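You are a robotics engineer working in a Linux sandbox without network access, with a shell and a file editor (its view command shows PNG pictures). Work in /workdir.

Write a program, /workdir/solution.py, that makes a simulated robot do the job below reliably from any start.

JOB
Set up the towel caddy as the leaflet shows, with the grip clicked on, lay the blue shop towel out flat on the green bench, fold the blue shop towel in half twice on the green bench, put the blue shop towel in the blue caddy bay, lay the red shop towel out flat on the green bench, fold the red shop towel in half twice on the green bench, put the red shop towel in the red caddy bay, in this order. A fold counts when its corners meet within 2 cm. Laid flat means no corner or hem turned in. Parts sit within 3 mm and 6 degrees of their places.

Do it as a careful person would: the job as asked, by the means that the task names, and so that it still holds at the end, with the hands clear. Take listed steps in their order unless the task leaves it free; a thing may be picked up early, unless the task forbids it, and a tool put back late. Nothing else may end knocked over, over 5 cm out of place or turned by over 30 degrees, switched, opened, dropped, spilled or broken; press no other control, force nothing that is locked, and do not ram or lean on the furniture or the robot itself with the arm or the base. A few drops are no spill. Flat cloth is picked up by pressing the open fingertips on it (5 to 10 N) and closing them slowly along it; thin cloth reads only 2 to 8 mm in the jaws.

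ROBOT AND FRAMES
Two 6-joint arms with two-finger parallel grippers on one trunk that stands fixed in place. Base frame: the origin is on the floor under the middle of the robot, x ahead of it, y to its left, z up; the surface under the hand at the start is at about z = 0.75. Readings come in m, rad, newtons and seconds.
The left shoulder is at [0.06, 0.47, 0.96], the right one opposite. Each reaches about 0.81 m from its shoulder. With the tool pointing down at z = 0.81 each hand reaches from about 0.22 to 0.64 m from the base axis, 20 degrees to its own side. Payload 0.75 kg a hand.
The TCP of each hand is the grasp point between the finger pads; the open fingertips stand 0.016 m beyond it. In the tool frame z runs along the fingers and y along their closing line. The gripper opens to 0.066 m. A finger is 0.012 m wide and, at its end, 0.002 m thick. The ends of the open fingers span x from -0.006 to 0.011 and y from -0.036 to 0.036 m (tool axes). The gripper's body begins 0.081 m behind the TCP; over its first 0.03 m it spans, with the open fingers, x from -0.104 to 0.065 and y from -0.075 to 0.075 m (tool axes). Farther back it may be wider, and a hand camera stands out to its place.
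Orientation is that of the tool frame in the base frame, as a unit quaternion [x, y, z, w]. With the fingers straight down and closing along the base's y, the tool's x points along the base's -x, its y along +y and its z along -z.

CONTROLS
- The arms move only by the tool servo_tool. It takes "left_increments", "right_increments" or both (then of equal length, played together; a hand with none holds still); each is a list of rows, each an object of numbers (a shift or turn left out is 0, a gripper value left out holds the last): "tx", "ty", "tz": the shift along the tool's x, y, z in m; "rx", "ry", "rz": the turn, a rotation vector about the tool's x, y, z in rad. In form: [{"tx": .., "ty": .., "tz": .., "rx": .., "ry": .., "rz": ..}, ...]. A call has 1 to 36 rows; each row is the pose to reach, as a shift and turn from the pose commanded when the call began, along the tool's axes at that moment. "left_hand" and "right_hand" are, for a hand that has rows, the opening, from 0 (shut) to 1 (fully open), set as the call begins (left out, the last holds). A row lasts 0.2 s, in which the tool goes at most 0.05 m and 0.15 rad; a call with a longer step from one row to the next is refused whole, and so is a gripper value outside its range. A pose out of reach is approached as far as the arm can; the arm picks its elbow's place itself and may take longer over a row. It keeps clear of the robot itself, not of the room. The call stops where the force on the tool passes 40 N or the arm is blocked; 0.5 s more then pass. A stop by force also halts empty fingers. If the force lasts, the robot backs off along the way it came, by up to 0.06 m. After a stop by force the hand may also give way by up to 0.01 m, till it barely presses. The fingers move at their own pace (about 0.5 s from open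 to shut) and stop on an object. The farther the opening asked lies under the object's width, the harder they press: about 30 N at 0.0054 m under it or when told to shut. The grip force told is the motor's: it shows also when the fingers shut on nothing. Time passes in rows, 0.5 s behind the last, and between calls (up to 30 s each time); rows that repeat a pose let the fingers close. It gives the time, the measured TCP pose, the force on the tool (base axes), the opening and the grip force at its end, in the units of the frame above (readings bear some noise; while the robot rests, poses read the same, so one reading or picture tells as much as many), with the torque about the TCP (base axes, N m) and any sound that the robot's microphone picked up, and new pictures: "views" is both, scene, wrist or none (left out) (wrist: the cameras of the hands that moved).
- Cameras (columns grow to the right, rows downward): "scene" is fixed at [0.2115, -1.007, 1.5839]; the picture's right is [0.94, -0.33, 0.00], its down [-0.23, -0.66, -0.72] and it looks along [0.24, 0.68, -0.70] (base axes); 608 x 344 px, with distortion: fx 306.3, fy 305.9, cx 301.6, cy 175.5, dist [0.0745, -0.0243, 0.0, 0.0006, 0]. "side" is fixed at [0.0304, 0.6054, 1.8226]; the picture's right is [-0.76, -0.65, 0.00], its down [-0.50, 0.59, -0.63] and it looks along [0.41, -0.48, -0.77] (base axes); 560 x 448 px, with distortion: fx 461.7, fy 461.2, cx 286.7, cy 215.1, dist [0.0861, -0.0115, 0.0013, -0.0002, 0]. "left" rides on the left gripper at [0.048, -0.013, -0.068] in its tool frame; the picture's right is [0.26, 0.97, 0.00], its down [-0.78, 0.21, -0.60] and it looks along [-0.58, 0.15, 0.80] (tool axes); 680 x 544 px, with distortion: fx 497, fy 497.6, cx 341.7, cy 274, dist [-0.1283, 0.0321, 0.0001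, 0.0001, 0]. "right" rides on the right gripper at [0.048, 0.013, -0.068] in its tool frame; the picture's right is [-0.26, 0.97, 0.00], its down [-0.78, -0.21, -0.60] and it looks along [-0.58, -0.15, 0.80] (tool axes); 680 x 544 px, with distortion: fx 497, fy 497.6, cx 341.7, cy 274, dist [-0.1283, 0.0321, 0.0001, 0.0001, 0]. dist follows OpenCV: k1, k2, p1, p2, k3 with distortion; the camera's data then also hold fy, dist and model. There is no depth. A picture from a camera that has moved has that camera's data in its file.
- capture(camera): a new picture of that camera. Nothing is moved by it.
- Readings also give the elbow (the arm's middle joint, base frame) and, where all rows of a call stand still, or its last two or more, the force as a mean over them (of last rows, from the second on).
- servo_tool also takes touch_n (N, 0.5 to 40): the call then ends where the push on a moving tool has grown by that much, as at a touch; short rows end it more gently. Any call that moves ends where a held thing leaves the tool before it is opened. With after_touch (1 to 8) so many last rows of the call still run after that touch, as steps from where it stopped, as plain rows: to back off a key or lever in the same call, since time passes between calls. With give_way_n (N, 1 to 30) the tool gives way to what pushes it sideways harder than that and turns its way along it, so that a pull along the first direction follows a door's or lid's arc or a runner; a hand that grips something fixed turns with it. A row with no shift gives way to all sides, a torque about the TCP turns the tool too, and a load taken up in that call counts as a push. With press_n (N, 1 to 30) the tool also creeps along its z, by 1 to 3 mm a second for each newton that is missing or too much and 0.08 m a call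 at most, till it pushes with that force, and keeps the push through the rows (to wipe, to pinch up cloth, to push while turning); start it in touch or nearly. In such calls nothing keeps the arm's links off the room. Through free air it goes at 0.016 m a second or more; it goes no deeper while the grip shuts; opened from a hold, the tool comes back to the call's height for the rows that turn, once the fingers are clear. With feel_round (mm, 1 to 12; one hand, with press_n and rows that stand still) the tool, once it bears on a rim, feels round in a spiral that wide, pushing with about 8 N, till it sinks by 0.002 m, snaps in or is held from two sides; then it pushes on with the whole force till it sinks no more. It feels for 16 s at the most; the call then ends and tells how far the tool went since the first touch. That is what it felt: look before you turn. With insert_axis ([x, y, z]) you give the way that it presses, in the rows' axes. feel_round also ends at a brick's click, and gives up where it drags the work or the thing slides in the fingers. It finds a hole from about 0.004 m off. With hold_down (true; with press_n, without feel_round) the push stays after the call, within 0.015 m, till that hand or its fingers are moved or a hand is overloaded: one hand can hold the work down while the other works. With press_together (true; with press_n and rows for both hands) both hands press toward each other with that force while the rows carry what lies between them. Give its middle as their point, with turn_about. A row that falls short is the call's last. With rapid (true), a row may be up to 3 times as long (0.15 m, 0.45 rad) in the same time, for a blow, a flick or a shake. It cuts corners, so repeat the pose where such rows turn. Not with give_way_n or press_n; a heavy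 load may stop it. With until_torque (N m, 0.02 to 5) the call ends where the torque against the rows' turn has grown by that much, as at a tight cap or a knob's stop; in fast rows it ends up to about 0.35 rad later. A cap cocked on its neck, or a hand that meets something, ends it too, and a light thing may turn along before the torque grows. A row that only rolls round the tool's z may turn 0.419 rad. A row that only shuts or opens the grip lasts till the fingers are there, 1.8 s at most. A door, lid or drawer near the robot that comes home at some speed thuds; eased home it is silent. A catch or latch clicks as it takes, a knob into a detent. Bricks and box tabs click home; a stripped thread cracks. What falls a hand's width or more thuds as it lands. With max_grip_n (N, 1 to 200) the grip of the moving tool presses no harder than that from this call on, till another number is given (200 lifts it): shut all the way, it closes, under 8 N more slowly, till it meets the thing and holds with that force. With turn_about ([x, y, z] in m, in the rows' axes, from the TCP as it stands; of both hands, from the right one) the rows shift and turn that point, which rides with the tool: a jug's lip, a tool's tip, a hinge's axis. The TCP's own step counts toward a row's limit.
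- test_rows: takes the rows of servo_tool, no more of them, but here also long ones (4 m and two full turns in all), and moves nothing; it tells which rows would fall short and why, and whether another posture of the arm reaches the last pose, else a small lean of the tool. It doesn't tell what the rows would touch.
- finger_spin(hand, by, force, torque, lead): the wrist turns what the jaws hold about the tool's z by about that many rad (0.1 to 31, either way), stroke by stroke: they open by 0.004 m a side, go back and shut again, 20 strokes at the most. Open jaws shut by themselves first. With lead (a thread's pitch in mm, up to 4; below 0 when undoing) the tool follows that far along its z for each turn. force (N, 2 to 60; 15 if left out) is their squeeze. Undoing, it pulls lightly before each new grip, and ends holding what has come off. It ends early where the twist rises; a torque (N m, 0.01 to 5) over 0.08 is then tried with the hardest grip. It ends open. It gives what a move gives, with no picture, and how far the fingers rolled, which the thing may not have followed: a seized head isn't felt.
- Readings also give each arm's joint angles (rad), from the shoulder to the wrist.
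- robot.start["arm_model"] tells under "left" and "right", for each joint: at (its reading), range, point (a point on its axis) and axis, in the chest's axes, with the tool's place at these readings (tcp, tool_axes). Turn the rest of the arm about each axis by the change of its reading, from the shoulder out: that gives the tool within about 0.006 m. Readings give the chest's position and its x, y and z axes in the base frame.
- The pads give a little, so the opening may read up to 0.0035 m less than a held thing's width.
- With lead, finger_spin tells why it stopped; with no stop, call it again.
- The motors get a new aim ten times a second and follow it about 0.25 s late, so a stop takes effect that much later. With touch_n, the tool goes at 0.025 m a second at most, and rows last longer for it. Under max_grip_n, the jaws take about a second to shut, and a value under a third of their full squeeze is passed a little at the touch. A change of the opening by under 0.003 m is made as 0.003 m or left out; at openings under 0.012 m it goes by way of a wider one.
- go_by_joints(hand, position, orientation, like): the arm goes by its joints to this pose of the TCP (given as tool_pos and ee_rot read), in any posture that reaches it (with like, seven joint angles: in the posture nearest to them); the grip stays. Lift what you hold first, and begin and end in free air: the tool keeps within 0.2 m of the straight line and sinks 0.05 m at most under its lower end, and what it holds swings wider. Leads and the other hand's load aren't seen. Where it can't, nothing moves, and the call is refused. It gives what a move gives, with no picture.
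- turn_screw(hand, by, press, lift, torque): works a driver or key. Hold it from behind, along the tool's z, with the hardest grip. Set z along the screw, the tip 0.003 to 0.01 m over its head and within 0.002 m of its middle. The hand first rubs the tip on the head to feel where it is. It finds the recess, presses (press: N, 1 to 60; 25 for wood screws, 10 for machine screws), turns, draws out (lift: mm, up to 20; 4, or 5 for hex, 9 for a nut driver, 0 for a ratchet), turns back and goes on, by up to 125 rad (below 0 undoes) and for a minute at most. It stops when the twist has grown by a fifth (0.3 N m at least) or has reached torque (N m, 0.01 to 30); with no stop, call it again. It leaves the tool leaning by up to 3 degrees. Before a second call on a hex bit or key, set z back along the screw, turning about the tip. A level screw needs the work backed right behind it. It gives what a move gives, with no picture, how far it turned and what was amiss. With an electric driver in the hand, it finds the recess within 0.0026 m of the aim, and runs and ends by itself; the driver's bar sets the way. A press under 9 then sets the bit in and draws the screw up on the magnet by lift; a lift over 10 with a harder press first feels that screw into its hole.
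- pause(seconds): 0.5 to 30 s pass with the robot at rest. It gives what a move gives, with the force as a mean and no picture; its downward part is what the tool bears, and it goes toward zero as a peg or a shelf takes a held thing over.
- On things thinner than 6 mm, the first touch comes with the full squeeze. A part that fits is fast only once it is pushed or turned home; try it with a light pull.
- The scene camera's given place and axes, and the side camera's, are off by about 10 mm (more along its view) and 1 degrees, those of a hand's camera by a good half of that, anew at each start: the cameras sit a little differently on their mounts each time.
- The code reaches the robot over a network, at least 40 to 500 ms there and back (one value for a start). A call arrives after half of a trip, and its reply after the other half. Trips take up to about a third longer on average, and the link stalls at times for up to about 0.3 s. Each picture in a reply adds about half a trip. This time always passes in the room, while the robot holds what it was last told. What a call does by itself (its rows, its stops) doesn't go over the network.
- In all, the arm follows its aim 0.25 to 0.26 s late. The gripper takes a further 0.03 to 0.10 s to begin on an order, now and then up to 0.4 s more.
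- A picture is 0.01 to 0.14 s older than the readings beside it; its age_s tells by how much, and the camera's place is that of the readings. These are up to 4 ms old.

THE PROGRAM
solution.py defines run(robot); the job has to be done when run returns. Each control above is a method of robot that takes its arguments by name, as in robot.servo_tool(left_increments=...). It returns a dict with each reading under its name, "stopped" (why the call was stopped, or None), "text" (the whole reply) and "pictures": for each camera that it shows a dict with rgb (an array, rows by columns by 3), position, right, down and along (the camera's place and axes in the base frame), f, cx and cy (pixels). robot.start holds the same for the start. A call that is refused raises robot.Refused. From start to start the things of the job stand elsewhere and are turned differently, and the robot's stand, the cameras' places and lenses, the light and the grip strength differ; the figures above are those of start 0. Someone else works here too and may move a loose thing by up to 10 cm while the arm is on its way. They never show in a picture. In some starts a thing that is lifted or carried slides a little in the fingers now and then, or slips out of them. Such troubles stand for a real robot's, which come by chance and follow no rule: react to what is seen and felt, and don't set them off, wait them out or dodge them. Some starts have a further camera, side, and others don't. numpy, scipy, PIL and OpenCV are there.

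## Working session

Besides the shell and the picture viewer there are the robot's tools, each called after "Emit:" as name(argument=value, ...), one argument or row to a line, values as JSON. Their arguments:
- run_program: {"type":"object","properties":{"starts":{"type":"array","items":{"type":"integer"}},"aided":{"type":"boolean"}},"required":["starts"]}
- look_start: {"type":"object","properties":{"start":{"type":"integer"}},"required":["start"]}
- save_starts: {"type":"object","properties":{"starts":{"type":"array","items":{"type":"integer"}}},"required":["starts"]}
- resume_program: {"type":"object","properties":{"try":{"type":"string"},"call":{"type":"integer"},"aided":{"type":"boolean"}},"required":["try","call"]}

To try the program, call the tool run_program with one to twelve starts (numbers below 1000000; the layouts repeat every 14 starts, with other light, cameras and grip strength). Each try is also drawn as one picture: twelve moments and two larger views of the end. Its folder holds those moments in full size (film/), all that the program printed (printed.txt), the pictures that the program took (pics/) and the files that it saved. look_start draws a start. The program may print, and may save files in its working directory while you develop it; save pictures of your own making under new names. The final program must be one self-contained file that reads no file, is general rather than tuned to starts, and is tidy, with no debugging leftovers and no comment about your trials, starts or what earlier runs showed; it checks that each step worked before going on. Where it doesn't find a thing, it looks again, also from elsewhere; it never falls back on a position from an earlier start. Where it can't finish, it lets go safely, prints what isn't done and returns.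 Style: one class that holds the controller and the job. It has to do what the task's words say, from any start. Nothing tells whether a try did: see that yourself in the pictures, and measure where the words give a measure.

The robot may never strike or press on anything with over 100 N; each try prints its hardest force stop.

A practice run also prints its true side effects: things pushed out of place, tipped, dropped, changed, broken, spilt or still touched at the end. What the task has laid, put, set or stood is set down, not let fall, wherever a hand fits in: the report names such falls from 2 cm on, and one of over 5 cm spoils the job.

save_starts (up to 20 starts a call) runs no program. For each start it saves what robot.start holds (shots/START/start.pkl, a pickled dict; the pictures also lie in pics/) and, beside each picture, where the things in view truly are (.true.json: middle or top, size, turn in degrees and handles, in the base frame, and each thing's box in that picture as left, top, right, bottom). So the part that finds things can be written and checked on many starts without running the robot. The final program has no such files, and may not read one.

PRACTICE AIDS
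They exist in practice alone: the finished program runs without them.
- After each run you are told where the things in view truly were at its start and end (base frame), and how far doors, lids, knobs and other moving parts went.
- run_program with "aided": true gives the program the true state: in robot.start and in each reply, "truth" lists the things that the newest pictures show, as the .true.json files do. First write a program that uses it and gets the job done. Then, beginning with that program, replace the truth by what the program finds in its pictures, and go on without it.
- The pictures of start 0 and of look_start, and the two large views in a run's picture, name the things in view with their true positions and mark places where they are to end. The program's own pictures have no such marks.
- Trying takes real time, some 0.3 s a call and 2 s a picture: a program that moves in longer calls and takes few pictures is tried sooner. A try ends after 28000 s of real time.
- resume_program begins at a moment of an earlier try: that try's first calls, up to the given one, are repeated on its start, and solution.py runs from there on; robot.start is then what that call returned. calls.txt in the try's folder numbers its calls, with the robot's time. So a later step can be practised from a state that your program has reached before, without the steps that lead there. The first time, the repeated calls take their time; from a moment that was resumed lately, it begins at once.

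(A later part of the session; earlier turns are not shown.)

```bash
cd /workdir && cat src/p7_towel.py
```

```text
    # -------------------------------------------------------------- handling a towel

    def can_work(self, hand, pose):
        """Whether the hand can be at this pose near the bench, clear of the room and of the robot's body."""
        return self.clear_of_room(pose) and body_of(pose)[:, 0].min() > 0.165 and self.posture(hand, pose) is not None

    def holds_cloth(self, hand):
        return 0.0009 < self.width(hand) < 0.02

    def approach(self, towel, poses, opening):
        """Brings the hands over their poses, by way of a look. Tells whether the towel is still as it was."""
        middle = np.mean([pose[0] for pose in poses.values()], 0)
        for hand in HANDS:
            if hand not in poses:
                self.park(hand)
        for hand, pose in poses.items():
            self.jump(hand, (pose[0] + 0.08 * UP + 0.02 * unit(pose[0] - middle), pose[1]))
        self.move({hand: raised(pose, 0.07) for hand, pose in poses.items()}, grip=dict.fromkeys(poses, opening))
        return all(self.unmoved(towel, self.look(hand), fingertips_of(pose)) for hand, pose in poses.items())

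    def touch_down(self, poses, force):
        """Lowers the fingertips onto the cloth at the poses and presses them on it."""
        self.move({hand: raised(pose, 0.025) for hand, pose in poses.items()})
        push = np.outer([0, 0, 0, 0.4, 0.8, 1], -force * UP)
        self.follow({hand: [raised(pose, z) for z in (0.016, 0.007, 0.002, 0, 0, 0)] for hand, pose in poses.items()},
                    forces=dict.fromkeys(poses, push))

    def let_go(self, hands, opening=0.45):
        """Opens the hands by stages and lifts them off the cloth."""
        self.follow({hand: [self.arms[hand].goal] * 3 for hand in hands}, grip=dict.fromkeys(hands, opening))
        self.follow({hand: [raised(self.arms[hand].goal, z) for z in (0.005, 0.01)] for hand in hands})
        self.move({hand: [self.arms[hand].goal[0] + z * UP for z in (0.005, 0.08)] for hand in hands}, speed=0.1,
                  grip=dict.fromkeys(hands, 1.0))

    def slide_towel(self, towel, point, goal, angle):
        """Slides the towel under two fingertips so that it turns by the angle and its point comes to the goal.

        Returns it as it then lies.
        """
        depth = ndimage.distance_transform_edt(towel.inner)
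        deep = towel.points[depth > 0.6 * depth.max()]
        middle = at(deep[np.argmin(np.linalg.norm(deep - towel.centre, axis=1))], 0)
        axis = bearing(np.linalg.eigh(np.cov(towel.points[towel.inner][:, :2].T))[1][:, 1])
        end, options = goal + turn(angle * UP) @ (middle - point), []
        for hand, yaw in itertools.product(HANDS, axis + np.arange(8) * np.pi / 4):
            path = [fingertips_over(middle + share * (end - middle), hand_down(yaw + share * angle), 0.002)
                    for share in np.linspace(0, 1, 13)]
            steps = len(list(itertools.takewhile(lambda pose: self.can_work(hand, pose), path)))
            rolls = np.array([self.posture(hand, pose)[5] for pose in path[:steps]])
            steps = min([steps, *(np.flatnonzero(np.abs(np.diff(rolls)) > 1) + 1)])
            if steps > 1:
                options.append((steps - 0.9 * np.cos(yaw - axis) ** 2 - 0.1 * np.abs(rolls).max(), hand, path[:steps]))
        if not options:
            return towel
        _, hand, path = max(options, key=lambda option: option[0])
        if self.approach(towel, {hand: path[0]}, 1.0):
            self.move({hand: raised(path[0], 0.03)})
            for level in (0.018, 0.012, 0.006, 0.0):
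                self.follow({hand: [raised(path[0], level)] * 2}, forces={hand: -2 * UP})
                height = self.pose(hand)[0][2] - path[0][0][2]
                if height > level + 0.001:
                    break
            self.log("slide", hand, len(path), np.degrees(angle), level, height)
            self.move({hand: [raised(pose, max(level, height - 0.001)) for pose in path]}, speed=0.1, rest=1,
                      forces={hand: -3 * UP})
            self.move({hand: self.pose(hand)[0] + 0.09 * UP})
        return self.find_towel(towel.colour, fingertips_of(self.pose(hand)))

    @staticmethod
    def grip_pose(grip, inside=0.0, height=0.0, tilt=0.0):
        """The tool's pose with its fingertips this far inward of the grip's point; tilt points them inward."""
        rotation = turn(tilt * np.cross(grip.inward, UP)) @ hand_down(bearing(grip.along), grip.pitch)
        return fingertips_over(grip.point + inside * grip.inward, rotation, grip.point[2] - BENCH_Z + height)

    def plan_grips(self, spots, least=0.0, sweep=0.0):
        """Grips at spots, given for each hand as a point, the way the hand faces and the way into the cloth.

        Each hand leans as little as it may. None if the hands cannot be there together.
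        """
        choices = [[grip for pitch in np.arange(least, 0.76, 0.05)
                    for grip in [SimpleNamespace(point=point, along=along, inward=inward, pitch=pitch)]
                    if all(self.can_work(hand, self.grip_pose(grip, *off)) for off in itertools.product({0, -sweep}, (0, 0.09)))]
                   for hand, (point, along, inward) in spots.items()]
        ways = np.array([heading(angle) for angle in np.arange(0, np.pi, 0.2)]).T
        for grips in sorted(itertools.product(*choices), key=lambda grips: sum(grip.pitch ** 2 for grip in grips)):
            spans = [body_of(self.grip_pose(grip)) @ ways for grip in grips]
            if len(grips) == 1 or (spans[0].min(0) - spans[1].max(0)).max() > 0.005:
                return dict(zip(spots, grips))
        return None

    def plan_tow(self, routes):
        """The poses of shut fingertips that press on the cloth along routes of points, as far as they can go."""
        def spot(hand, point, swivel):
            shoulder = self.arms[hand].points[1]
            along = heading(bearing(point - shoulder) - np.sign(shoulder[1]) * swivel)
            return point + 0.005 * along, along, np.cross(UP, along)

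        best = []
        for swivels in itertools.product((0.4, 0.0, 0.8), repeat=len(routes)):
            plans = (self.plan_grips({hand: spot(hand, *stop) for hand, *stop in zip(routes, stops, swivels)}, 0.25)
                     for stops in zip(*routes.values()))
            best = max(best, list(itertools.takewhile(bool, plans)), key=len)
            if len(best) == min(map(len, routes.values())):
                break
        return {hand: [self.grip_pose(plan[hand]) for plan in best] for hand in routes} if len(best) > 1 else None

    def tow(self, towel, paths):
        """Draws the cloth along the bench under the fingertips; that leaves no crease. Returns the towel as it then lies."""
        poses, place = {hand: path[0] for hand, path in paths.items()}, towel.centre
        if self.approach(towel, poses, 0.0):
            self.touch_down(poses, 5)
            self.move({hand: path[1:] for hand, path in paths.items()}, speed=0.1, rest=1, forces=dict.fromkeys(paths, -5 * UP))
            self.log("towed", [(gap(path[-1], self.pose(hand))[:3] * 1000, fingertips_of(path[-1]) * 1000) for hand, path in paths.items()])
            self.move({hand: self.pose(hand)[0] + 0.09 * UP for hand in paths})
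            ends = np.mean([path[-1][0] for path in paths.values()], 0)
            place = ends + 0.08 * unit(towel.centre - ends)
        self.hold(list(paths), grip=dict.fromkeys(paths, 1.0))
        return self.find_towel(towel.colour, place)

    def pinch(self, towel, grips, bite):
        """Pinches up the cloth at each grip; a wide bite takes more than one ply. Tells whether every hand holds it."""
        poses = {hand: self.grip_pose(grip) for hand, grip in grips.items()}
        if not self.approach(towel, poses, bite / JAW):
            return False
        self.touch_down(poses, 7)
        self.hold(list(grips), 2, grip=dict.fromkeys(grips, 0.0), max_grip_n=30)
        self.log("pinched", [(gap(poses[hand], self.pose(hand))[:3] * 1000, self.width(hand), grips[hand].pitch) for hand in grips])
        return all(map(self.holds_cloth, grips))

    def sweep(self, grips, widths, tilt, force):
        """Takes the pressed fingers through these widths: the inner one stands still at the grip's point,
        and the outer one sweeps over the cloth."""
        def poses(width):
            return {hand: self.grip_pose(grip, -width / 2, -width / 2 * np.sin(tilt), tilt)
                    for hand, grip in grips.items()}

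        self.touch_down(poses(widths[0]), force)
        for width in widths[1:]:
            self.follow({hand: [pose] for hand, pose in poses(width).items()}, forces=dict.fromkeys(grips, -force * UP),
                        grip=dict.fromkeys(grips, width / JAW * (width > 0.011)), max_grip_n=30)
        self.hold(list(grips), 2)
        self.log("swept", [(gap(poses(widths[-1])[hand], self.pose(hand))[:3] * 1000, self.width(hand)) for hand in grips])

    def carry(self, routes, speed):
        """Moves held cloth; after a stop it goes on to the routes' ends. Tells whether every hand still holds it."""
        if self.move(routes, speed):
            self.move({hand: route[-1] for hand, route in routes.items()}, speed)
        return all(map(self.holds_cloth, routes))

    @staticmethod
    def hem_at(corner, side, toward=None):
        """Where to take the hem that runs ahead (side 1) or behind (-1) from a corner."""
        along = corner.ahead if side > 0 else corner.behind
        point = corner.point + INSET * along
        if toward is not None:
            along = heading(bearing(along) + np.clip(wrap(bearing(toward - point) - bearing(along)), -0.35, 0.35))
        return point + 0.012 * side * np.cross(UP, along), along, side * np.cross(UP, along)

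    def choose_hem(self, towel, boldness):
        """What is most likely one whole hem: its doubt, its two ends, and the grips on them if they are in reach."""
        corners, options = self.corners_of(towel)[:6], []
        for first, second in itertools.permutations(corners, 2):
            between = np.roll(towel.blur, -first.index)[:(second.index - first.index) % len(towel.blur)]
            span = np.linalg.norm(first.point - second.point)
            if 0.11 < span < SIDE + 0.012 and len(between) < 1100 * SIDE and max(first.doubt, second.doubt) < 2.7:
                ends = sorted([self.hem_at(first, 1, second.point), self.hem_at(second, -1, first.point)],
                              key=lambda end: -end[0][1])
                doubt = first.doubt + second.doubt + between.mean() / 3 + 6 * (SIDE - span)
                options.append(SimpleNamespace(doubt=doubt + boldness * self.chance.normal(), ends=ends))
        options = sorted(options, key=lambda option: option.doubt)[:3]
        for option in options:
            option.grips = self.plan_grips(dict(zip(HANDS, option.ends)), 0.2)
        self.log("pairs", [(o.doubt, o.ends[0][0][:2], o.ends[1][0][:2], bool(o.grips)) for o in options])
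        return min(options, key=lambda option: option.doubt + 0.7 * (not option.grips), default=None)

    def present_hem(self, towel, hem):
        """Slides the towel so that the hem lies between the arms. A spread towel would crumple if turned far."""
        middle = (hem.ends[0][0] + hem.ends[1][0]) / 2
        angle = np.pi / 2 - bearing(hem.ends[0][0] - hem.ends[1][0])
        angle = angle if towel.area < 0.4 * SIDE ** 2 else np.clip(angle, -0.2, 0.2)
        nearest, rightmost, _ = ((towel.outline - middle) @ turn(angle * UP).T).min(0)
        x = max(np.clip(middle[0], 0.37, 0.41), 0.24 - nearest)
        return self.slide_towel(towel, middle, at((x, max(WORK[1], -0.22 - rightmost)), 0), angle)

    def lay_out(self, hands, way):
        """Lifts the held corners till the towel hangs, and lays it down away from the robot (way 1) or toward it (-1)."""
        def route(stops):
            return {hand: [fingertips_over((x, WORK[1] + side * (SIDE / 2 - INSET - 0.001)),
                                           turn([0, -far * (way < 0), 0]) @ hand_down(-side * np.pi / 2, 0.2 + 0.5 * far), height)
                           for run, height in stops for x in [WORK[0] + way * run]
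                           for far in [np.clip(x - 0.35, 0, 1) * (0.3 + 7 * height)]]
                    for hand in hands for side in [1 if hand == "left" else -1]}

        lift = route(LIFT)
        self.carry({hand: [raised(self.arms[hand].goal, 0.06)] + lift[hand] for hand in hands}, 0.2)
        self.log("hanging", [self.width(hand) for hand in hands])
        self.hold(hands, 3)
        self.truth("hanging")
        self.carry(route(LAY), 0.15)
        self.laid = way

    def grip_in_caddy(self, towel):
        """A grip in the middle of a towel that lies in or on the caddy, away from the walls. None if it lies clear."""
        u, v, _ = np.moveaxis(np.abs((towel.points - self.caddy[0]) @ self.caddy[1]), 2, 0)
        beyond = np.maximum(u - CADDY_U, v - CADDY_V)
        if (towel.inner & (beyond < -0.01)).sum() < 2500:
            return None
        free = (beyond < -0.035) & (u > 0.08) | (beyond > 0.03)
        k = np.unravel_index(np.argmax(ndimage.distance_transform_edt(towel.inner) * free), free.shape)
        along, inward, _ = self.caddy[1].T
        return self.plan_grips({"right": (at(towel.points[k], (FLOOR + 0.002) * (beyond[k] < 0)), along, inward)})

    def spread(self, towel, boldness):
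        """Takes the towel by two corners, or else by one, and lays it out. Returns it as it then lies.

        boldness is how far chance may overrule the choice of corners.
        """
        grips = self.grip_in_caddy(towel)
        for slides_left in range(4, -1, -1) if not grips else ():
            hem = self.choose_hem(towel, boldness)
            if (not hem or hem.doubt > 3.1) and np.linalg.norm(towel.centre - WORK) > 0.15 and slides_left:
                towel = self.slide_towel(towel, towel.centre, WORK, 0.0)
            elif hem and not hem.grips and slides_left:
                towel = self.present_hem(towel, hem)
            else:
                grips = hem and hem.grips
                break
        singles = ({hand: self.hem_at(corner, side)} for corner in self.corners_of(towel) for hand in HANDS
                   for side in (-1, 1))
        grips, place = grips or next(filter(None, map(self.plan_grips, singles)), None), towel.centre
        if not grips:
            raise JobError(f"the {towel.colour} towel is out of reach")
        if self.pinch(towel, grips, 0.032):
            self.lay_out(list(grips), 1)
            place = WORK
        self.let_go(list(grips))
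        return self.find_towel(towel.colour, place)

    def square_of(self, towel, width):
        """The towel's corners, from the far right one anticlockwise with a side of this width as the far one,
        and the turn that would square it to the robot."""
        quad = self.quad_of(towel)
        sides = np.roll(quad.corners, -1, 0) - quad.corners
        angles = [wrap(np.pi / 2 - bearing(sides[k] - sides[k - 2])) for k in range(4)]
        far = min(range(4), key=lambda k: abs(angles[k]) + 9 * (abs(quad.sides[k] - width) > 0.06))
        return np.roll(quad.corners, -far, 0), angles[far]

    def smooth(self, towel):
        """Strokes the corners of the spread towel outward, two at a time. Returns it as it then lies."""
        far_right, far_left, near_left, near_right = self.square_of(towel, SIDE)[0]
        for pair, least in (((near_left, near_right), 0.1), ((far_left, far_right), 0.35))[::self.laid][:TUNE.smooth]:
            spots = {}
            for hand, corner, other in zip(HANDS, pair, pair[::-1]):
                along = unit(other - corner)
                across = unit(towel.centre - corner - (towel.centre - corner) @ along * along)
                inward, along = np.cos(0.6) * across + np.sin(0.6) * along, np.cos(0.6) * along - np.sin(0.6) * across
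                spots[hand] = (corner + 0.003 * along + 0.048 * inward, along, inward)
            grips = self.plan_grips(spots, least, JAW / 2)
            self.log("smooth", grips and [grip.pitch for grip in grips.values()])
            if grips and self.approach(towel, {hand: self.grip_pose(grip) for hand, grip in grips.items()}, 0.0):
                self.sweep(grips, np.linspace(0.004, 0.064, 6), -0.015, 3)
                self.move({hand: self.pose(hand)[0] + 0.08 * UP for hand in HANDS}, speed=0.15)
        return self.find_towel(towel.colour, towel.centre)

    def fold(self, towel, folds):
        """Folds the towel in half, or first slides it to where that can be done. Returns it as it then lies.

        Both hands pinch up its middle, so that the halves hang side by side, and draw them down onto the bench.
        """
        (far_right, far_left, near_left, near_right), angle = self.square_of(towel, SIDE / (folds + 1))
        way, bite, spots = -1 if folds else -self.laid, TUNE.bites[folds], []
        for side, far, near in ((-1, far_left, near_left), (1, far_right, near_right)):
            ahead = unit(far - near)
            spot = (far + near) / 2 + 0.03 * side * np.cross(UP, ahead)
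            before, behind, beside = (self.span_of(towel, spot, axis) for axis in (ahead, -ahead, -side * np.cross(UP, ahead)))
            creased = 0.0 if folds else -way * np.clip(SIDE - before - behind, 0, 0.008)
            spots.append(spot + (before - behind + creased) / 2 * ahead + (TUNE.insets[folds] - beside) * side * np.cross(UP, ahead))
            self.log("spans", before * 1000, behind * 1000, beside * 1000, spots[-1] * 1000)
        left, right = spots
        along = unit(right - left)
        ahead = np.cross(UP, along)
        grips = self.plan_grips({"left": (left, along, ahead), "right": (right, -along, ahead)}, 0.35)
        if not grips or abs(angle) > 0.4:
            return self.slide_towel(towel, towel.centre, WORK, angle)
        middle, length, place = (left + right) / 2, SIDE / 2 - 0.014 * (folds + 1), towel.centre
        drape, start = DRAPES[folds], WORK[0] - way * 0.105

        def poses(x, height):
            square = turn((-np.pi / 2 - bearing(along)) * UP)
            return {hand: fingertips_over((x, WORK[1], 0) + square @ (grip.point - middle), square @ self.grip_pose(grip)[1], height)
                    for hand, grip in grips.items()}

        if self.pinch(towel, grips, bite):
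            self.truth("pinched")
            stops = [poses(start + way * length * run, length * height) for run, height in drape]
            lift = {hand: [self.grip_pose(grip, 0, 0.06), self.grip_pose(grip, 0, drape[0][1] * length), stops[0][hand]]
                    for hand, grip in grips.items()}
            self.carry(lift, 0.12)
            self.hold(HANDS, 2)
            self.truth("hanging")
            self.carry({hand: [stop[hand] for stop in stops[1:]] for hand in HANDS}, 0.12)
            self.truth("laid")
            self.log("widths", [self.width(hand) for hand in HANDS])
            place = (start + way * (length * drape[-1][0] - SIDE / 4), WORK[1])
        self.let_go(HANDS, 0.25)
        return self.find_towel(towel.colour, place)

    def stow(self, towel):
        """Scoops up the folded towel by its spine and draws it over the caddy's side into its bay."""
        (far_right, far_left, near_left, near_right), angle = self.square_of(towel, SIDE / 2)
        way = -1
        left, right = (near_left, near_right) if way < 0 else (far_left, far_right)
        inward, spine = -way * heading(-angle), (left + right) / 2
        point = towel.centre + ((spine - towel.centre) @ inward + TUNE.scoop) * inward
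        wide = min(TUNE.scoop + 0.01, 0.064)
        grips = self.plan_grips({"right": (at(point, 0.003), np.cross(inward, UP), inward)}, 0.0, JAW / 2)
        if not grips:
            self.slide_towel(towel, towel.centre, WORK - [SIDE / 4, 0, 0], angle)
            return
        self.survey(BAY_VIEWS[towel.colour][:1])
        grip = grips["right"]

        def way(stops):
            return [compose(self.caddy, fingertips_at((LABELS[towel.colour], v, z), hand_down(0.0))) for v, z in stops]

        if self.approach(towel, {"right": self.grip_pose(grip, -wide / 2)}, wide / JAW):
            self.sweep(grips, np.linspace(wide, 0.01, 6), TUNE.tilt, TUNE.force)
            self.truth("scooped")
            self.look("right")
            lift = [self.grip_pose(grip, inside, height) for inside, height in ((0.005, 0.03), (0.035, 0.08), (0.06, 0.15))]
            if self.holds_cloth("right") and self.carry({"right": lift}, 0.1) and self.carry({"right": way(STOW[:1])}, 0.12):
                view = self.look("right")
                self.truth("carried")
                self.log("width", self.width("right"))
                sight = None if self.track_caddy(view) else self.sight_caddy(view, self.search_caddy(view))
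                if sight and sight.support > 120:
                    self.place_caddy(sight.pose)
                self.carry({"right": way(STOW)}, 0.08)
                self.truth("in bay")
        self.let_go(["right"], TUNE.release)

    def is_stowed(self, colour):
        """Whether the towel lies folded within its bay."""
        self.park("left")
        views = self.survey(BAY_VIEWS[colour])
        middle = compose(self.caddy, placed(LABELS[colour]))[0]
        towel = self.outline_towel(colour, views, middle, FLOOR + 0.006)
        if not towel:
            return False
        self.seen(towel, views)
        u, v, _ = np.abs((self.quad_of(towel).corners - middle) @ self.caddy[1]).max(0)
        return self.folds_of(towel) == 2 and u < 0.099 and v < CADDY_V

    def put_away(self, colour):
        """Lays the towel out, folds it twice and stows it. What comes next is read from how it lies."""
        towel, folds, passes, smoothed = self.find_towel(colour), None, 0, False
        for _ in range(TUNE.steps):
            seen = self.folds_of(towel)
            folds = seen if seen == 0 or (folds is not None and seen in (folds, folds + 1)) else None
            self.log("STATE", colour, folds)
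            self.mark(f"{colour}_{self.robot.n}")
            if folds is None:
                if passes >= TUNE.passes:
                    break
                towel, passes, smoothed = self.spread(towel, 0.3 * max(0, passes - 3)), passes + 1, False
            elif folds == 0 and not smoothed:
                towel, smoothed = self.smooth(towel), True
            elif folds < 2:
                towel = self.fold(towel, folds)
            else:
                self.stow(towel)
                if self.is_stowed(colour) or TUNE.passes == 1:
                    return
                towel = self.find_towel(colour, towel.centre)
        raise JobError(f"the {colour} towel is not folded and stowed")

    # ------------------------------------------------------------------------- job

    def retire(self, hand):
        """Sets down whatever the hand still holds and takes it out of the way."""
        self.move({hand: self.pose(hand)[0] + 0.05 * UP})
        self.park(hand)

    def run(self):
        steps = [("find the caddy", self.calibrate), ("set up the caddy", self.set_up_caddy),
                 ("put away the blue towel", lambda: self.put_away("blue")),
                 ("put away the red towel", lambda: self.put_away("red"))]
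        while steps:
            try:
                steps[0][1]()
            except (JobError, self.robot.Refused) as trouble:
                print(f"Stopped: {trouble}. Not done: {', '.join(name for name, _ in steps)}.")
                break
            steps.pop(0)
        for hand in HANDS:
            self.park(hand)


def run(robot):
    TowelJob(robot).run()
```

```bash
cd /workdir && cat src/p3_vision.py src/p6_towel_vision.py
```

```text
    # ---------------------------------------------------------------------- vision

    @staticmethod
    def read_camera(picture):
        axes = np.array([picture["right"], picture["down"], picture["along"]]).T
        return np.array(picture["position"]), Rotation.from_matrix(axes).as_matrix()

    @staticmethod
    def white_balance(rgb):
        """Channel gains that give the bench its standard colour and brightness."""
        a, b, light = chroma(rgb, 2)
        bench = (light > 55) & (a > -0.34) & (a < 0.12) & (b > -0.45) & (b < -0.06) & (a + b < -0.22)
        if bench.sum() < 3000:
            return np.ones(3, np.float32)
        gains = np.exp([-0.13 - np.median(a[bench]), 0, -0.25 - np.median(b[bench])])
        return (gains * 120 / np.median(rgb[..., 1][bench])).astype(np.float32)

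    @staticmethod
    def classify(rgb):
        """A mask for each kind of colour, and for what may lie beside each colour of part."""
        a, b, light = chroma(rgb)
        lit = light > 30
        masks = dict(red=(a > 0.55) & (a + b > 0.2) & lit, blue=(b > 0.06) & (a < -0.08) & (b - a > 0.2) & (b > -0.35 * a) & lit,
                     wood=(a > 0.1) & (b < -0.33) & (a + b < 0) & lit, light=light > 70,
                     dark=(light < 62) & (np.abs(a - 0.02) < 0.22) & (np.abs(b + 0.1) < 0.24),
                     green=(a < 0) & (a + b < -0.18) & (b < 0.1) & (light > 18))
        masks["brown"] = (a > 0.33) & (a + b < 0) & ~masks["red"]
        masks["grey"] = ((np.abs(a - 0.03) < 0.17) & (b > -0.36) & (b < 0.14) & (a + b > -0.25) & (light < 125)
                         | (light < 46) & (np.abs(a) < 0.3))
        masks.update({"not " + part.colour: ~masks[part.colour] & ~masks["dark"] for part in PARTS})
        return {kind: mask * np.uint8(255) for kind, mask in masks.items()}

    def make_view(self, hand, picture):
        """A hand camera's picture with its calibrated pose and its colour masks."""
        arm = self.arms[hand]
        tool = compose(arm.base, compose(self.read_camera(picture), invert(arm.read_mount)))
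        motors = self.inverse(hand, tool, self.joints(hand) - arm.offset)[0]
        rgb = picture["rgb"] * arm.gains
        lens = np.array([[picture["f"], 0, picture["cx"]], [0, picture.get("fy", picture["f"]), picture["cy"]],
                         [0, 0, 1]])
        dist = np.array(picture.get("dist", [0.0] * 5))
        masks = self.classify(rgb)
        masks["seen"] = 255 - self.finger_shadow(lens, dist, arm.mount, self.width(hand), rgb.shape[:2])
        return self.update(SimpleNamespace(hand=hand, motors=motors, width=self.width(hand), lens=lens, dist=dist,
                                           rgb=np.clip(cv2.GaussianBlur(rgb, (0, 0), 0.6) + 0.5, 0, 255).astype(np.uint8),
                                           masks=masks))

    @staticmethod
    def finger_shadow(lens, dist, mount, width, shape):
        """The pixels that the hand's own fingers hide."""
        mask = np.zeros(shape, np.uint8)
        for side in (-1, 1):
            outline = [(x, side * (width / 2 + y), z) for z, xs, ys in (
                (0.017, (-0.002, 0.0095), (-0.001, 0.003)), (-0.03, (-0.019, 0.019), (-0.001, 0.024)),
                (-0.055, (-0.028, 0.022), (-0.001, 0.034))) for x in xs for y in ys]
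            edges = np.concatenate([np.linspace(a, b, 6) for a, b in itertools.combinations(outline, 2)])
            pixels = project(SimpleNamespace(lens=lens, dist=dist), mount, edges)
            cv2.fillConvexPoly(mask, cv2.convexHull(np.clip(pixels, -3000, 3000).astype(np.int32)), 255)
        return mask

    def look(self, hand):
        return self.make_view(hand, self.robot.capture(camera=hand)["pictures"][hand])

    def vantage(self, hand, target, distance, slant):
        """A reachable pose whose camera looks at the target, or None.

        slant is the camera's wished offset from above the target, as a share of its height.
        """
        arm = self.arms[hand]
        wished, easy = -unit([*slant, 1]), unit(target - at((0.34, 0.6 * arm.points[1][1]), 0.3))
        for share in np.linspace(0, 1, 11):
            along, options = unit(wished + share * (easy - wished)), []
            for spin in np.arange(-3, 3.1, 0.3):
                right = unit(np.cross(heading(spin), along))
                rotation = np.array([right, np.cross(along, right), along]).T
                pose = compose((target - distance * along, rotation), invert(arm.mount))
                q = self.posture(hand, pose, 0.15) if self.clear_of_room(pose) and pose[0][0] > 0.2 else None
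                if q is not None and abs(q[5]) < 2.6 and abs(q[3]) < 1.3:
                    options.append((abs(q[3]) + 0.3 * abs(q[5]), pose))
            if options:
                return min(options, key=lambda option: option[0])[1]
        return None

    @staticmethod
    def clear_of_room(pose):
        """Whether the gripper's body and camera keep off the bench, the leaflet and the side table."""
        x, y, z = np.vstack([body_of(pose), fingertips_of(pose)]).T
        return not ((z[:8] < BENCH_Z + 0.012).any() or (x > 0.8).any() or (y < -0.63).any()
                    or ((x > 0.64 + 0.45 * (z - BENCH_Z)) & (y < -0.15) & (z < 1.04)).any())

    @staticmethod
    def trace(view, camera, line, reach):
        """Seeks a model edge across its projection. Returns its points, their pixels and normals."""
        pixels = project(view, camera, line.points)
        tangent = unit(project(view, camera, line.points + 1e-3 * line.tangent) - pixels)
        normal = tangent[:, ::-1] * [-1, 1]
        normal *= np.sign(((project(view, camera, line.points + 1e-3 * line.outward) - pixels)
                           * normal).sum(1))[:, None]
        steps = np.arange(-reach - 5, reach + 5.1, 0.5)
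        across = pixels[:, None] + normal[:, None] * steps[:, None]
        count, rows = len(steps) - 20, np.arange(len(pixels))
        inside, outside = (sample(view.masks[kind], across) for kind in (line.inside, line.outside))
        colour = sample(view.rgb, across)
        contrast = np.linalg.norm(colour[:, 12:12 + count] - colour[:, 8:8 + count], axis=2)
        fits = np.minimum(np.mean([inside[:, k:k + count] for k in range(1, 7)], 0),
                          np.mean([outside[:, k:k + count] for k in range(14, 20)], 0)) > 0.75
        if line.inside == line.outside:
            fits &= contrast > 6
        best = np.argmax(fits * contrast * (1 - 0.5 * np.abs(steps[10:-10]) / reach), 1)
        found = fits[rows, best] & ((line.points - camera[0]) @ camera[1][:, 2] > 0.03)
        window = colour[rows[:, None], best[:, None] + np.arange(4, 17)]
        window = window - window[:, :2].mean(1, keepdims=True)
        change = window[:, -2:].mean(1, keepdims=True)
        share = np.clip((window * change).sum(2) / ((change * change).sum(2) + 1e-6), 0, 1)
        shift = steps[best + 10] + (6.5 - share.sum(1)) / 2
        return line.points[found], (pixels + normal * shift[:, None])[found], normal[found]

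    def fit_model(self, view, thing, model, reaches, spread):
        """Fits a thing's world pose to the edges in a view.

        model gives the edges seen from a point in the thing's frame; spread says how far each of the
        six freedoms (in the thing's frame) may differ from the guess.
        """
        prior = np.diag(1 / np.square(spread))
        step, camera = np.zeros(6), compose(invert(thing), view.camera)

        def seen_from(step):
            return compose(invert((step[:3], turn(step[3:]))), camera)

        for reach in reaches:
            traced = [self.trace(view, seen_from(step), line, reach) for line in model(seen_from(step)[0])]
            points, pixels, normals = map(np.concatenate, zip(*traced))
            if len(points) < 10:
                return None

            def misses(step):
                return ((project(view, seen_from(step), points) - pixels) * normals).sum(1)

            for scale in np.maximum(reach / np.array([2, 4, 8, 8]), 0.6):
                miss = misses(step)
                slopes = np.array([misses(step + 1e-5 * axis) - miss for axis in np.eye(6)]).T / 1e-5
                weighted = slopes.T / (1 + (miss / scale) ** 2) / max(scale, 1) ** 2
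                step = step - np.linalg.solve(weighted @ slopes + prior, weighted @ miss + prior @ step)
        camera, good = seen_from(step), np.abs(misses(step)) < 1.2
        slopes = np.array([((project(view, nudge(camera, 1e-5 * axis), points) - project(view, camera, points))
                            * normals).sum(1)[good] for axis in np.eye(6)]) / 1e-5
        return SimpleNamespace(pose=compose(thing, (step[:3], turn(step[3:]))), camera=camera, view=view,
                               support=int(good.sum()), traced=len(points), information=slopes @ slopes.T)

    @staticmethod
    def caddy_edges(eye):
        """The floor labels and the caddy's outline against the bench."""
        lines = []
        for colour, middle in LABELS.items():
            for side in (-1, 1):
                u, v = middle + side * 0.025, side * 0.055
                lines.append(edge((u, -0.055, 0.0067), (u, 0.055, 0.0067), (side, 0, 0), colour, "wood"))
                lines.append(edge((middle - 0.025, v, 0.0067), (middle + 0.025, v, 0.0067), (0, side, 0),
                                  colour, "wood", 0.003))
        for side in (-1, 1):
            v, z = side * CADDY_V, RIM * (side * eye[1] < CADDY_V)
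            lines.append(edge((-CADDY_U, v, z), (CADDY_U, v, z), (0, side, 1 if z else -1), "wood", "green", 0.006))
            for end in (-1, 1):
                u, z = end * CADDY_U, RIM * (end * eye[0] < CADDY_U)
                lines.append(edge((u, side * 0.035, z), (u, v, z), (end, 0, 1 if z else -1), "wood", "green"))
        return lines

    @staticmethod
    def part_edges(part, eye, any_colour=False):
        """The part's silhouette, seen from a point in its frame."""
        ring = np.array([(0, v, z) for v, z in part.outline] + [(0, -v, z) for v, z in part.outline[::-1]])
        normals = unit(np.cross(np.roll(ring, -1, 0) - ring, [1, 0, 0]))
        facing = ((eye - ring) * normals).sum(1) > 0
        half, corners, lines = np.array([part.thick / 2, 0, 0]), [], []
        for k, (start, end) in enumerate(zip(ring, np.roll(ring, -1, 0))):
            corners += [(start + side * half, end + side * half, normals[k] + [side, 0, 0]) for side in (-1, 1)
                        if facing[k] != (side * eye[0] > half[0])]
            if facing[k] != facing[k - 1]:
                corners.append((start - half, start + half, normals[k] + normals[k - 1]))
        for start, end, outward in corners:
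            along = unit(end - start)
            grazing = unit(np.cross(along, start - eye))
            shift = part.rounded * (grazing * np.sign(grazing @ outward) - outward)
            lines.append(edge(start + shift + part.rounded * along, end + shift - part.rounded * along, outward,
                              *(("seen", "seen") if any_colour else (part.colour, "not " + part.colour)), 0.002))
        return lines

    @staticmethod
    def finger_edges(width):
        """The outline of the fingers' ends, in the tool frame."""
        lines = []
        for side in (-1, 1):
            front, back = (np.array([x, side * (width / 2 - 0.0002), 0.0154]) for x in (-0.0011, 0.0088))
            heel = back + [0, side * 0.0018, 0]
            lines += [edge(front, back + [0, side * 0.0002, 0.0003], (0, 0, 1), "dark", "light", 0.0008),
                      edge(front, front + [-0.0126, side * 0.0035, -0.035], (-1, 0, 0), "dark", "light", 0.002),
                      edge(heel, heel + [0.004, side * 0.0087, -0.02], (0.3, side * 0.3, 1), "dark", "light", 0.0015)]
        return lines


    # ---------------------------------------------------------------- seeing a towel

    def views_of(self, place, distance=0.42):
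        """Views of a place on the bench from three sides."""
        views = []
        for hand, slant in TOWEL_VIEWS:
            self.park(HANDS[hand == "left"])
            pose = self.vantage(hand, at(place, 0), distance, slant)
            if pose is not None and self.try_jump(hand, pose):
                views.append(self.look(hand))
        return views

    @staticmethod
    def votes_for(colour, view, points):
        """1 where the view shows cloth at the points, -1 where it shows the ground, else 0."""
        pixels = pixels_of(view, points)
        seen, cloth, green, wood = (sample(view.masks[kind], pixels) for kind in ("seen", colour, "green", "wood"))
        return cv2.GaussianBlur(seen * (cloth - np.maximum(green, wood) * (1 - cloth)), (0, 0), 0.8)

    def outline_towel(self, colour, views, place, height=0.001):
        """The towel's footprint and its outline, anticlockwise in steps of a millimetre. None if there is none.

        A raised edge lies elsewhere in each view, a flat one doesn't; blur is that spread, in mm.
        """
        points = grid(np.subtract(place[:2], 0.3), np.add(place[:2], 0.3), 0.001, height)
        votes = np.array([self.votes_for(colour, view, points) for view in views])
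        outer = (votes.max(0) > 0.3) & (points[..., 0] < 0.82) & (points[..., 1] < 0.53)
        inner = outer & (votes.min(0) > -0.3)
        most = cv2.morphologyEx((outer & (votes.mean(0) > 0.05)).astype(np.uint8), cv2.MORPH_OPEN, np.ones((3, 3)))
        contour = max(cv2.findContours(most, cv2.RETR_EXTERNAL, cv2.CHAIN_APPROX_NONE)[0], key=cv2.contourArea,
                      default=None)
        if contour is None or cv2.contourArea(contour) < 8000:
            return None
        most = cv2.drawContours(np.zeros_like(most), [contour], 0, 1, -1) > 0
        ring = ndimage.gaussian_filter1d(contour[:, 0, ::-1].astype(float), 1.2, axis=0, mode="wrap")
        lengths = np.r_[0, np.cumsum(np.linalg.norm(np.diff(ring, axis=0, append=ring[:1]), axis=1))]
        ring = np.transpose([np.interp(np.arange(lengths[-1] - 0.5), lengths[:-1], x, period=lengths[-1])
                             for x in ring.T])
        outward = unit(np.roll(ring, -4, 0) - np.roll(ring, 4, 0))[:, ::-1] * [1, -1]
        blur = sum(ndimage.map_coordinates((outer & ~inner).astype(np.float32), (ring + k * outward).T, order=1)
                   for k in range(-7, 8))
        outline = at(points[0, 0], 0) + 0.001 * np.c_[ring + 0.5 * outward, np.zeros(len(ring))]
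        return SimpleNamespace(colour=colour, points=points, inner=inner & most, outer=outer, outline=outline,
                               blur=blur, area=most.sum() * 1e-6, centre=at(points[most].mean(0), 0))

    def find_towel(self, colour, guess=None):
        """Looks for the towel, first where it is expected."""
        for place in ([] if guess is None else [guess]) + TOWEL_PLACES:
            for _ in range(3):
                views = self.views_of(place)
                towel = self.outline_towel(colour, views, place) if views else None
                if not towel:
                    break
                if np.linalg.norm(towel.centre[:2] - place[:2]) < 0.06 + max(0.0, 0.05 - towel.area):
                    return self.seen(towel, views)
                place = towel.centre
        raise JobError(f"the {colour} towel is not to be seen")

    def unmoved(self, towel, view, point):
        """Whether the view shows the towel round this point as it was mapped."""
        near = np.linalg.norm(towel.points[..., :2] - point[:2], axis=2) < 0.045
        votes = self.votes_for(towel.colour, view, towel.points)
        cloth = votes[near & ndimage.binary_erosion(towel.inner, iterations=4)]
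        ground = votes[near & ~ndimage.binary_dilation(towel.outer, iterations=4)]
        self.log("unmoved", len(cloth), (cloth < -0.5).mean(), len(ground), (ground > 0.5).mean() if len(ground) else 0)
        return (cloth < -0.5).sum() <= 0.12 * len(cloth) and (ground > 0.5).sum() <= 0.35 * len(ground)

    @staticmethod
    def corners_of(towel):
        """The outline's corners, each with its two legs and with how unlike a flat corner of the cloth it is."""
        def shifted(steps):
            return np.roll(towel.outline, -steps, 0)

        ahead, behind = unit(shifted(22) - shifted(5)), unit(shifted(-22) - shifted(-5))
        sine = np.cross(ahead, behind)[:, 2]
        angle = np.arctan2(sine, (ahead * behind).sum(1)) % (2 * np.pi)
        tips = shifted(5) + ahead * (np.cross(shifted(-5) - shifted(5), behind)[:, 2] / np.maximum(sine, 0.3))[:, None]
        blunt = np.linalg.norm(tips - towel.outline, axis=1)
        tip_blur, leg_blur = (ndimage.uniform_filter1d(towel.blur, size, mode="wrap") for size in (13, 45))
        doubt = np.abs(angle - np.pi / 2) / 0.45 + np.maximum(blunt - 0.002, 0) / 0.003 + tip_blur / 4 + leg_blur / 4
        best = np.flatnonzero(doubt == ndimage.minimum_filter1d(doubt, 61, mode="wrap"))
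        return sorted((SimpleNamespace(index=k, point=towel.outline[k], ahead=ahead[k], behind=behind[k], doubt=doubt[k])
                       for k in best), key=lambda corner: corner.doubt)

    @staticmethod
    def quad_of(towel):
        """The towel as a four-sided figure: its corners anticlockwise, and each side's length and blur."""
        angle = np.radians(cv2.minAreaRect(towel.outline[:, :2].astype(np.float32))[2])
        tips = [int(np.argmax(towel.outline @ heading(angle + (k + 0.5) * np.pi / 2))) for k in range(4)]
        corners = towel.outline[tips]
        blurs = [np.roll(towel.blur, -start)[:(end - start) % len(towel.blur) + 1].mean()
                 for start, end in zip(tips, np.roll(tips, -1))]
        return SimpleNamespace(corners=corners, blurs=np.array(blurs),
                               sides=np.linalg.norm(np.roll(corners, -1, 0) - corners, axis=1))

    @staticmethod
    def span_of(towel, point, way):
        """How far the towel reaches this way from a point on it."""
        ahead, beside = ((towel.outline - point) @ axis for axis in (way, np.cross(UP, way)))
        return np.median(ahead[(ahead > 0) & (np.abs(beside) < 0.012)])

    def folds_of(self, towel):
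        """How often the towel is neatly folded in half, as far as its outline tells. None if it lies otherwise."""
        quad = self.quad_of(towel)
        if np.abs(quad.sides - SIDE).max() < 0.028 and towel.area > 0.89 * SIDE ** 2 and quad.blurs.max() < 6:
            return 0
        for folds, width in ((1, SIDE), (2, SIDE / 2)):
            if np.abs(np.sort(quad.sides) - [SIDE / 2 - 0.01, SIDE / 2 - 0.005, width, width]).max() < 0.022:
                return folds
        return None
```

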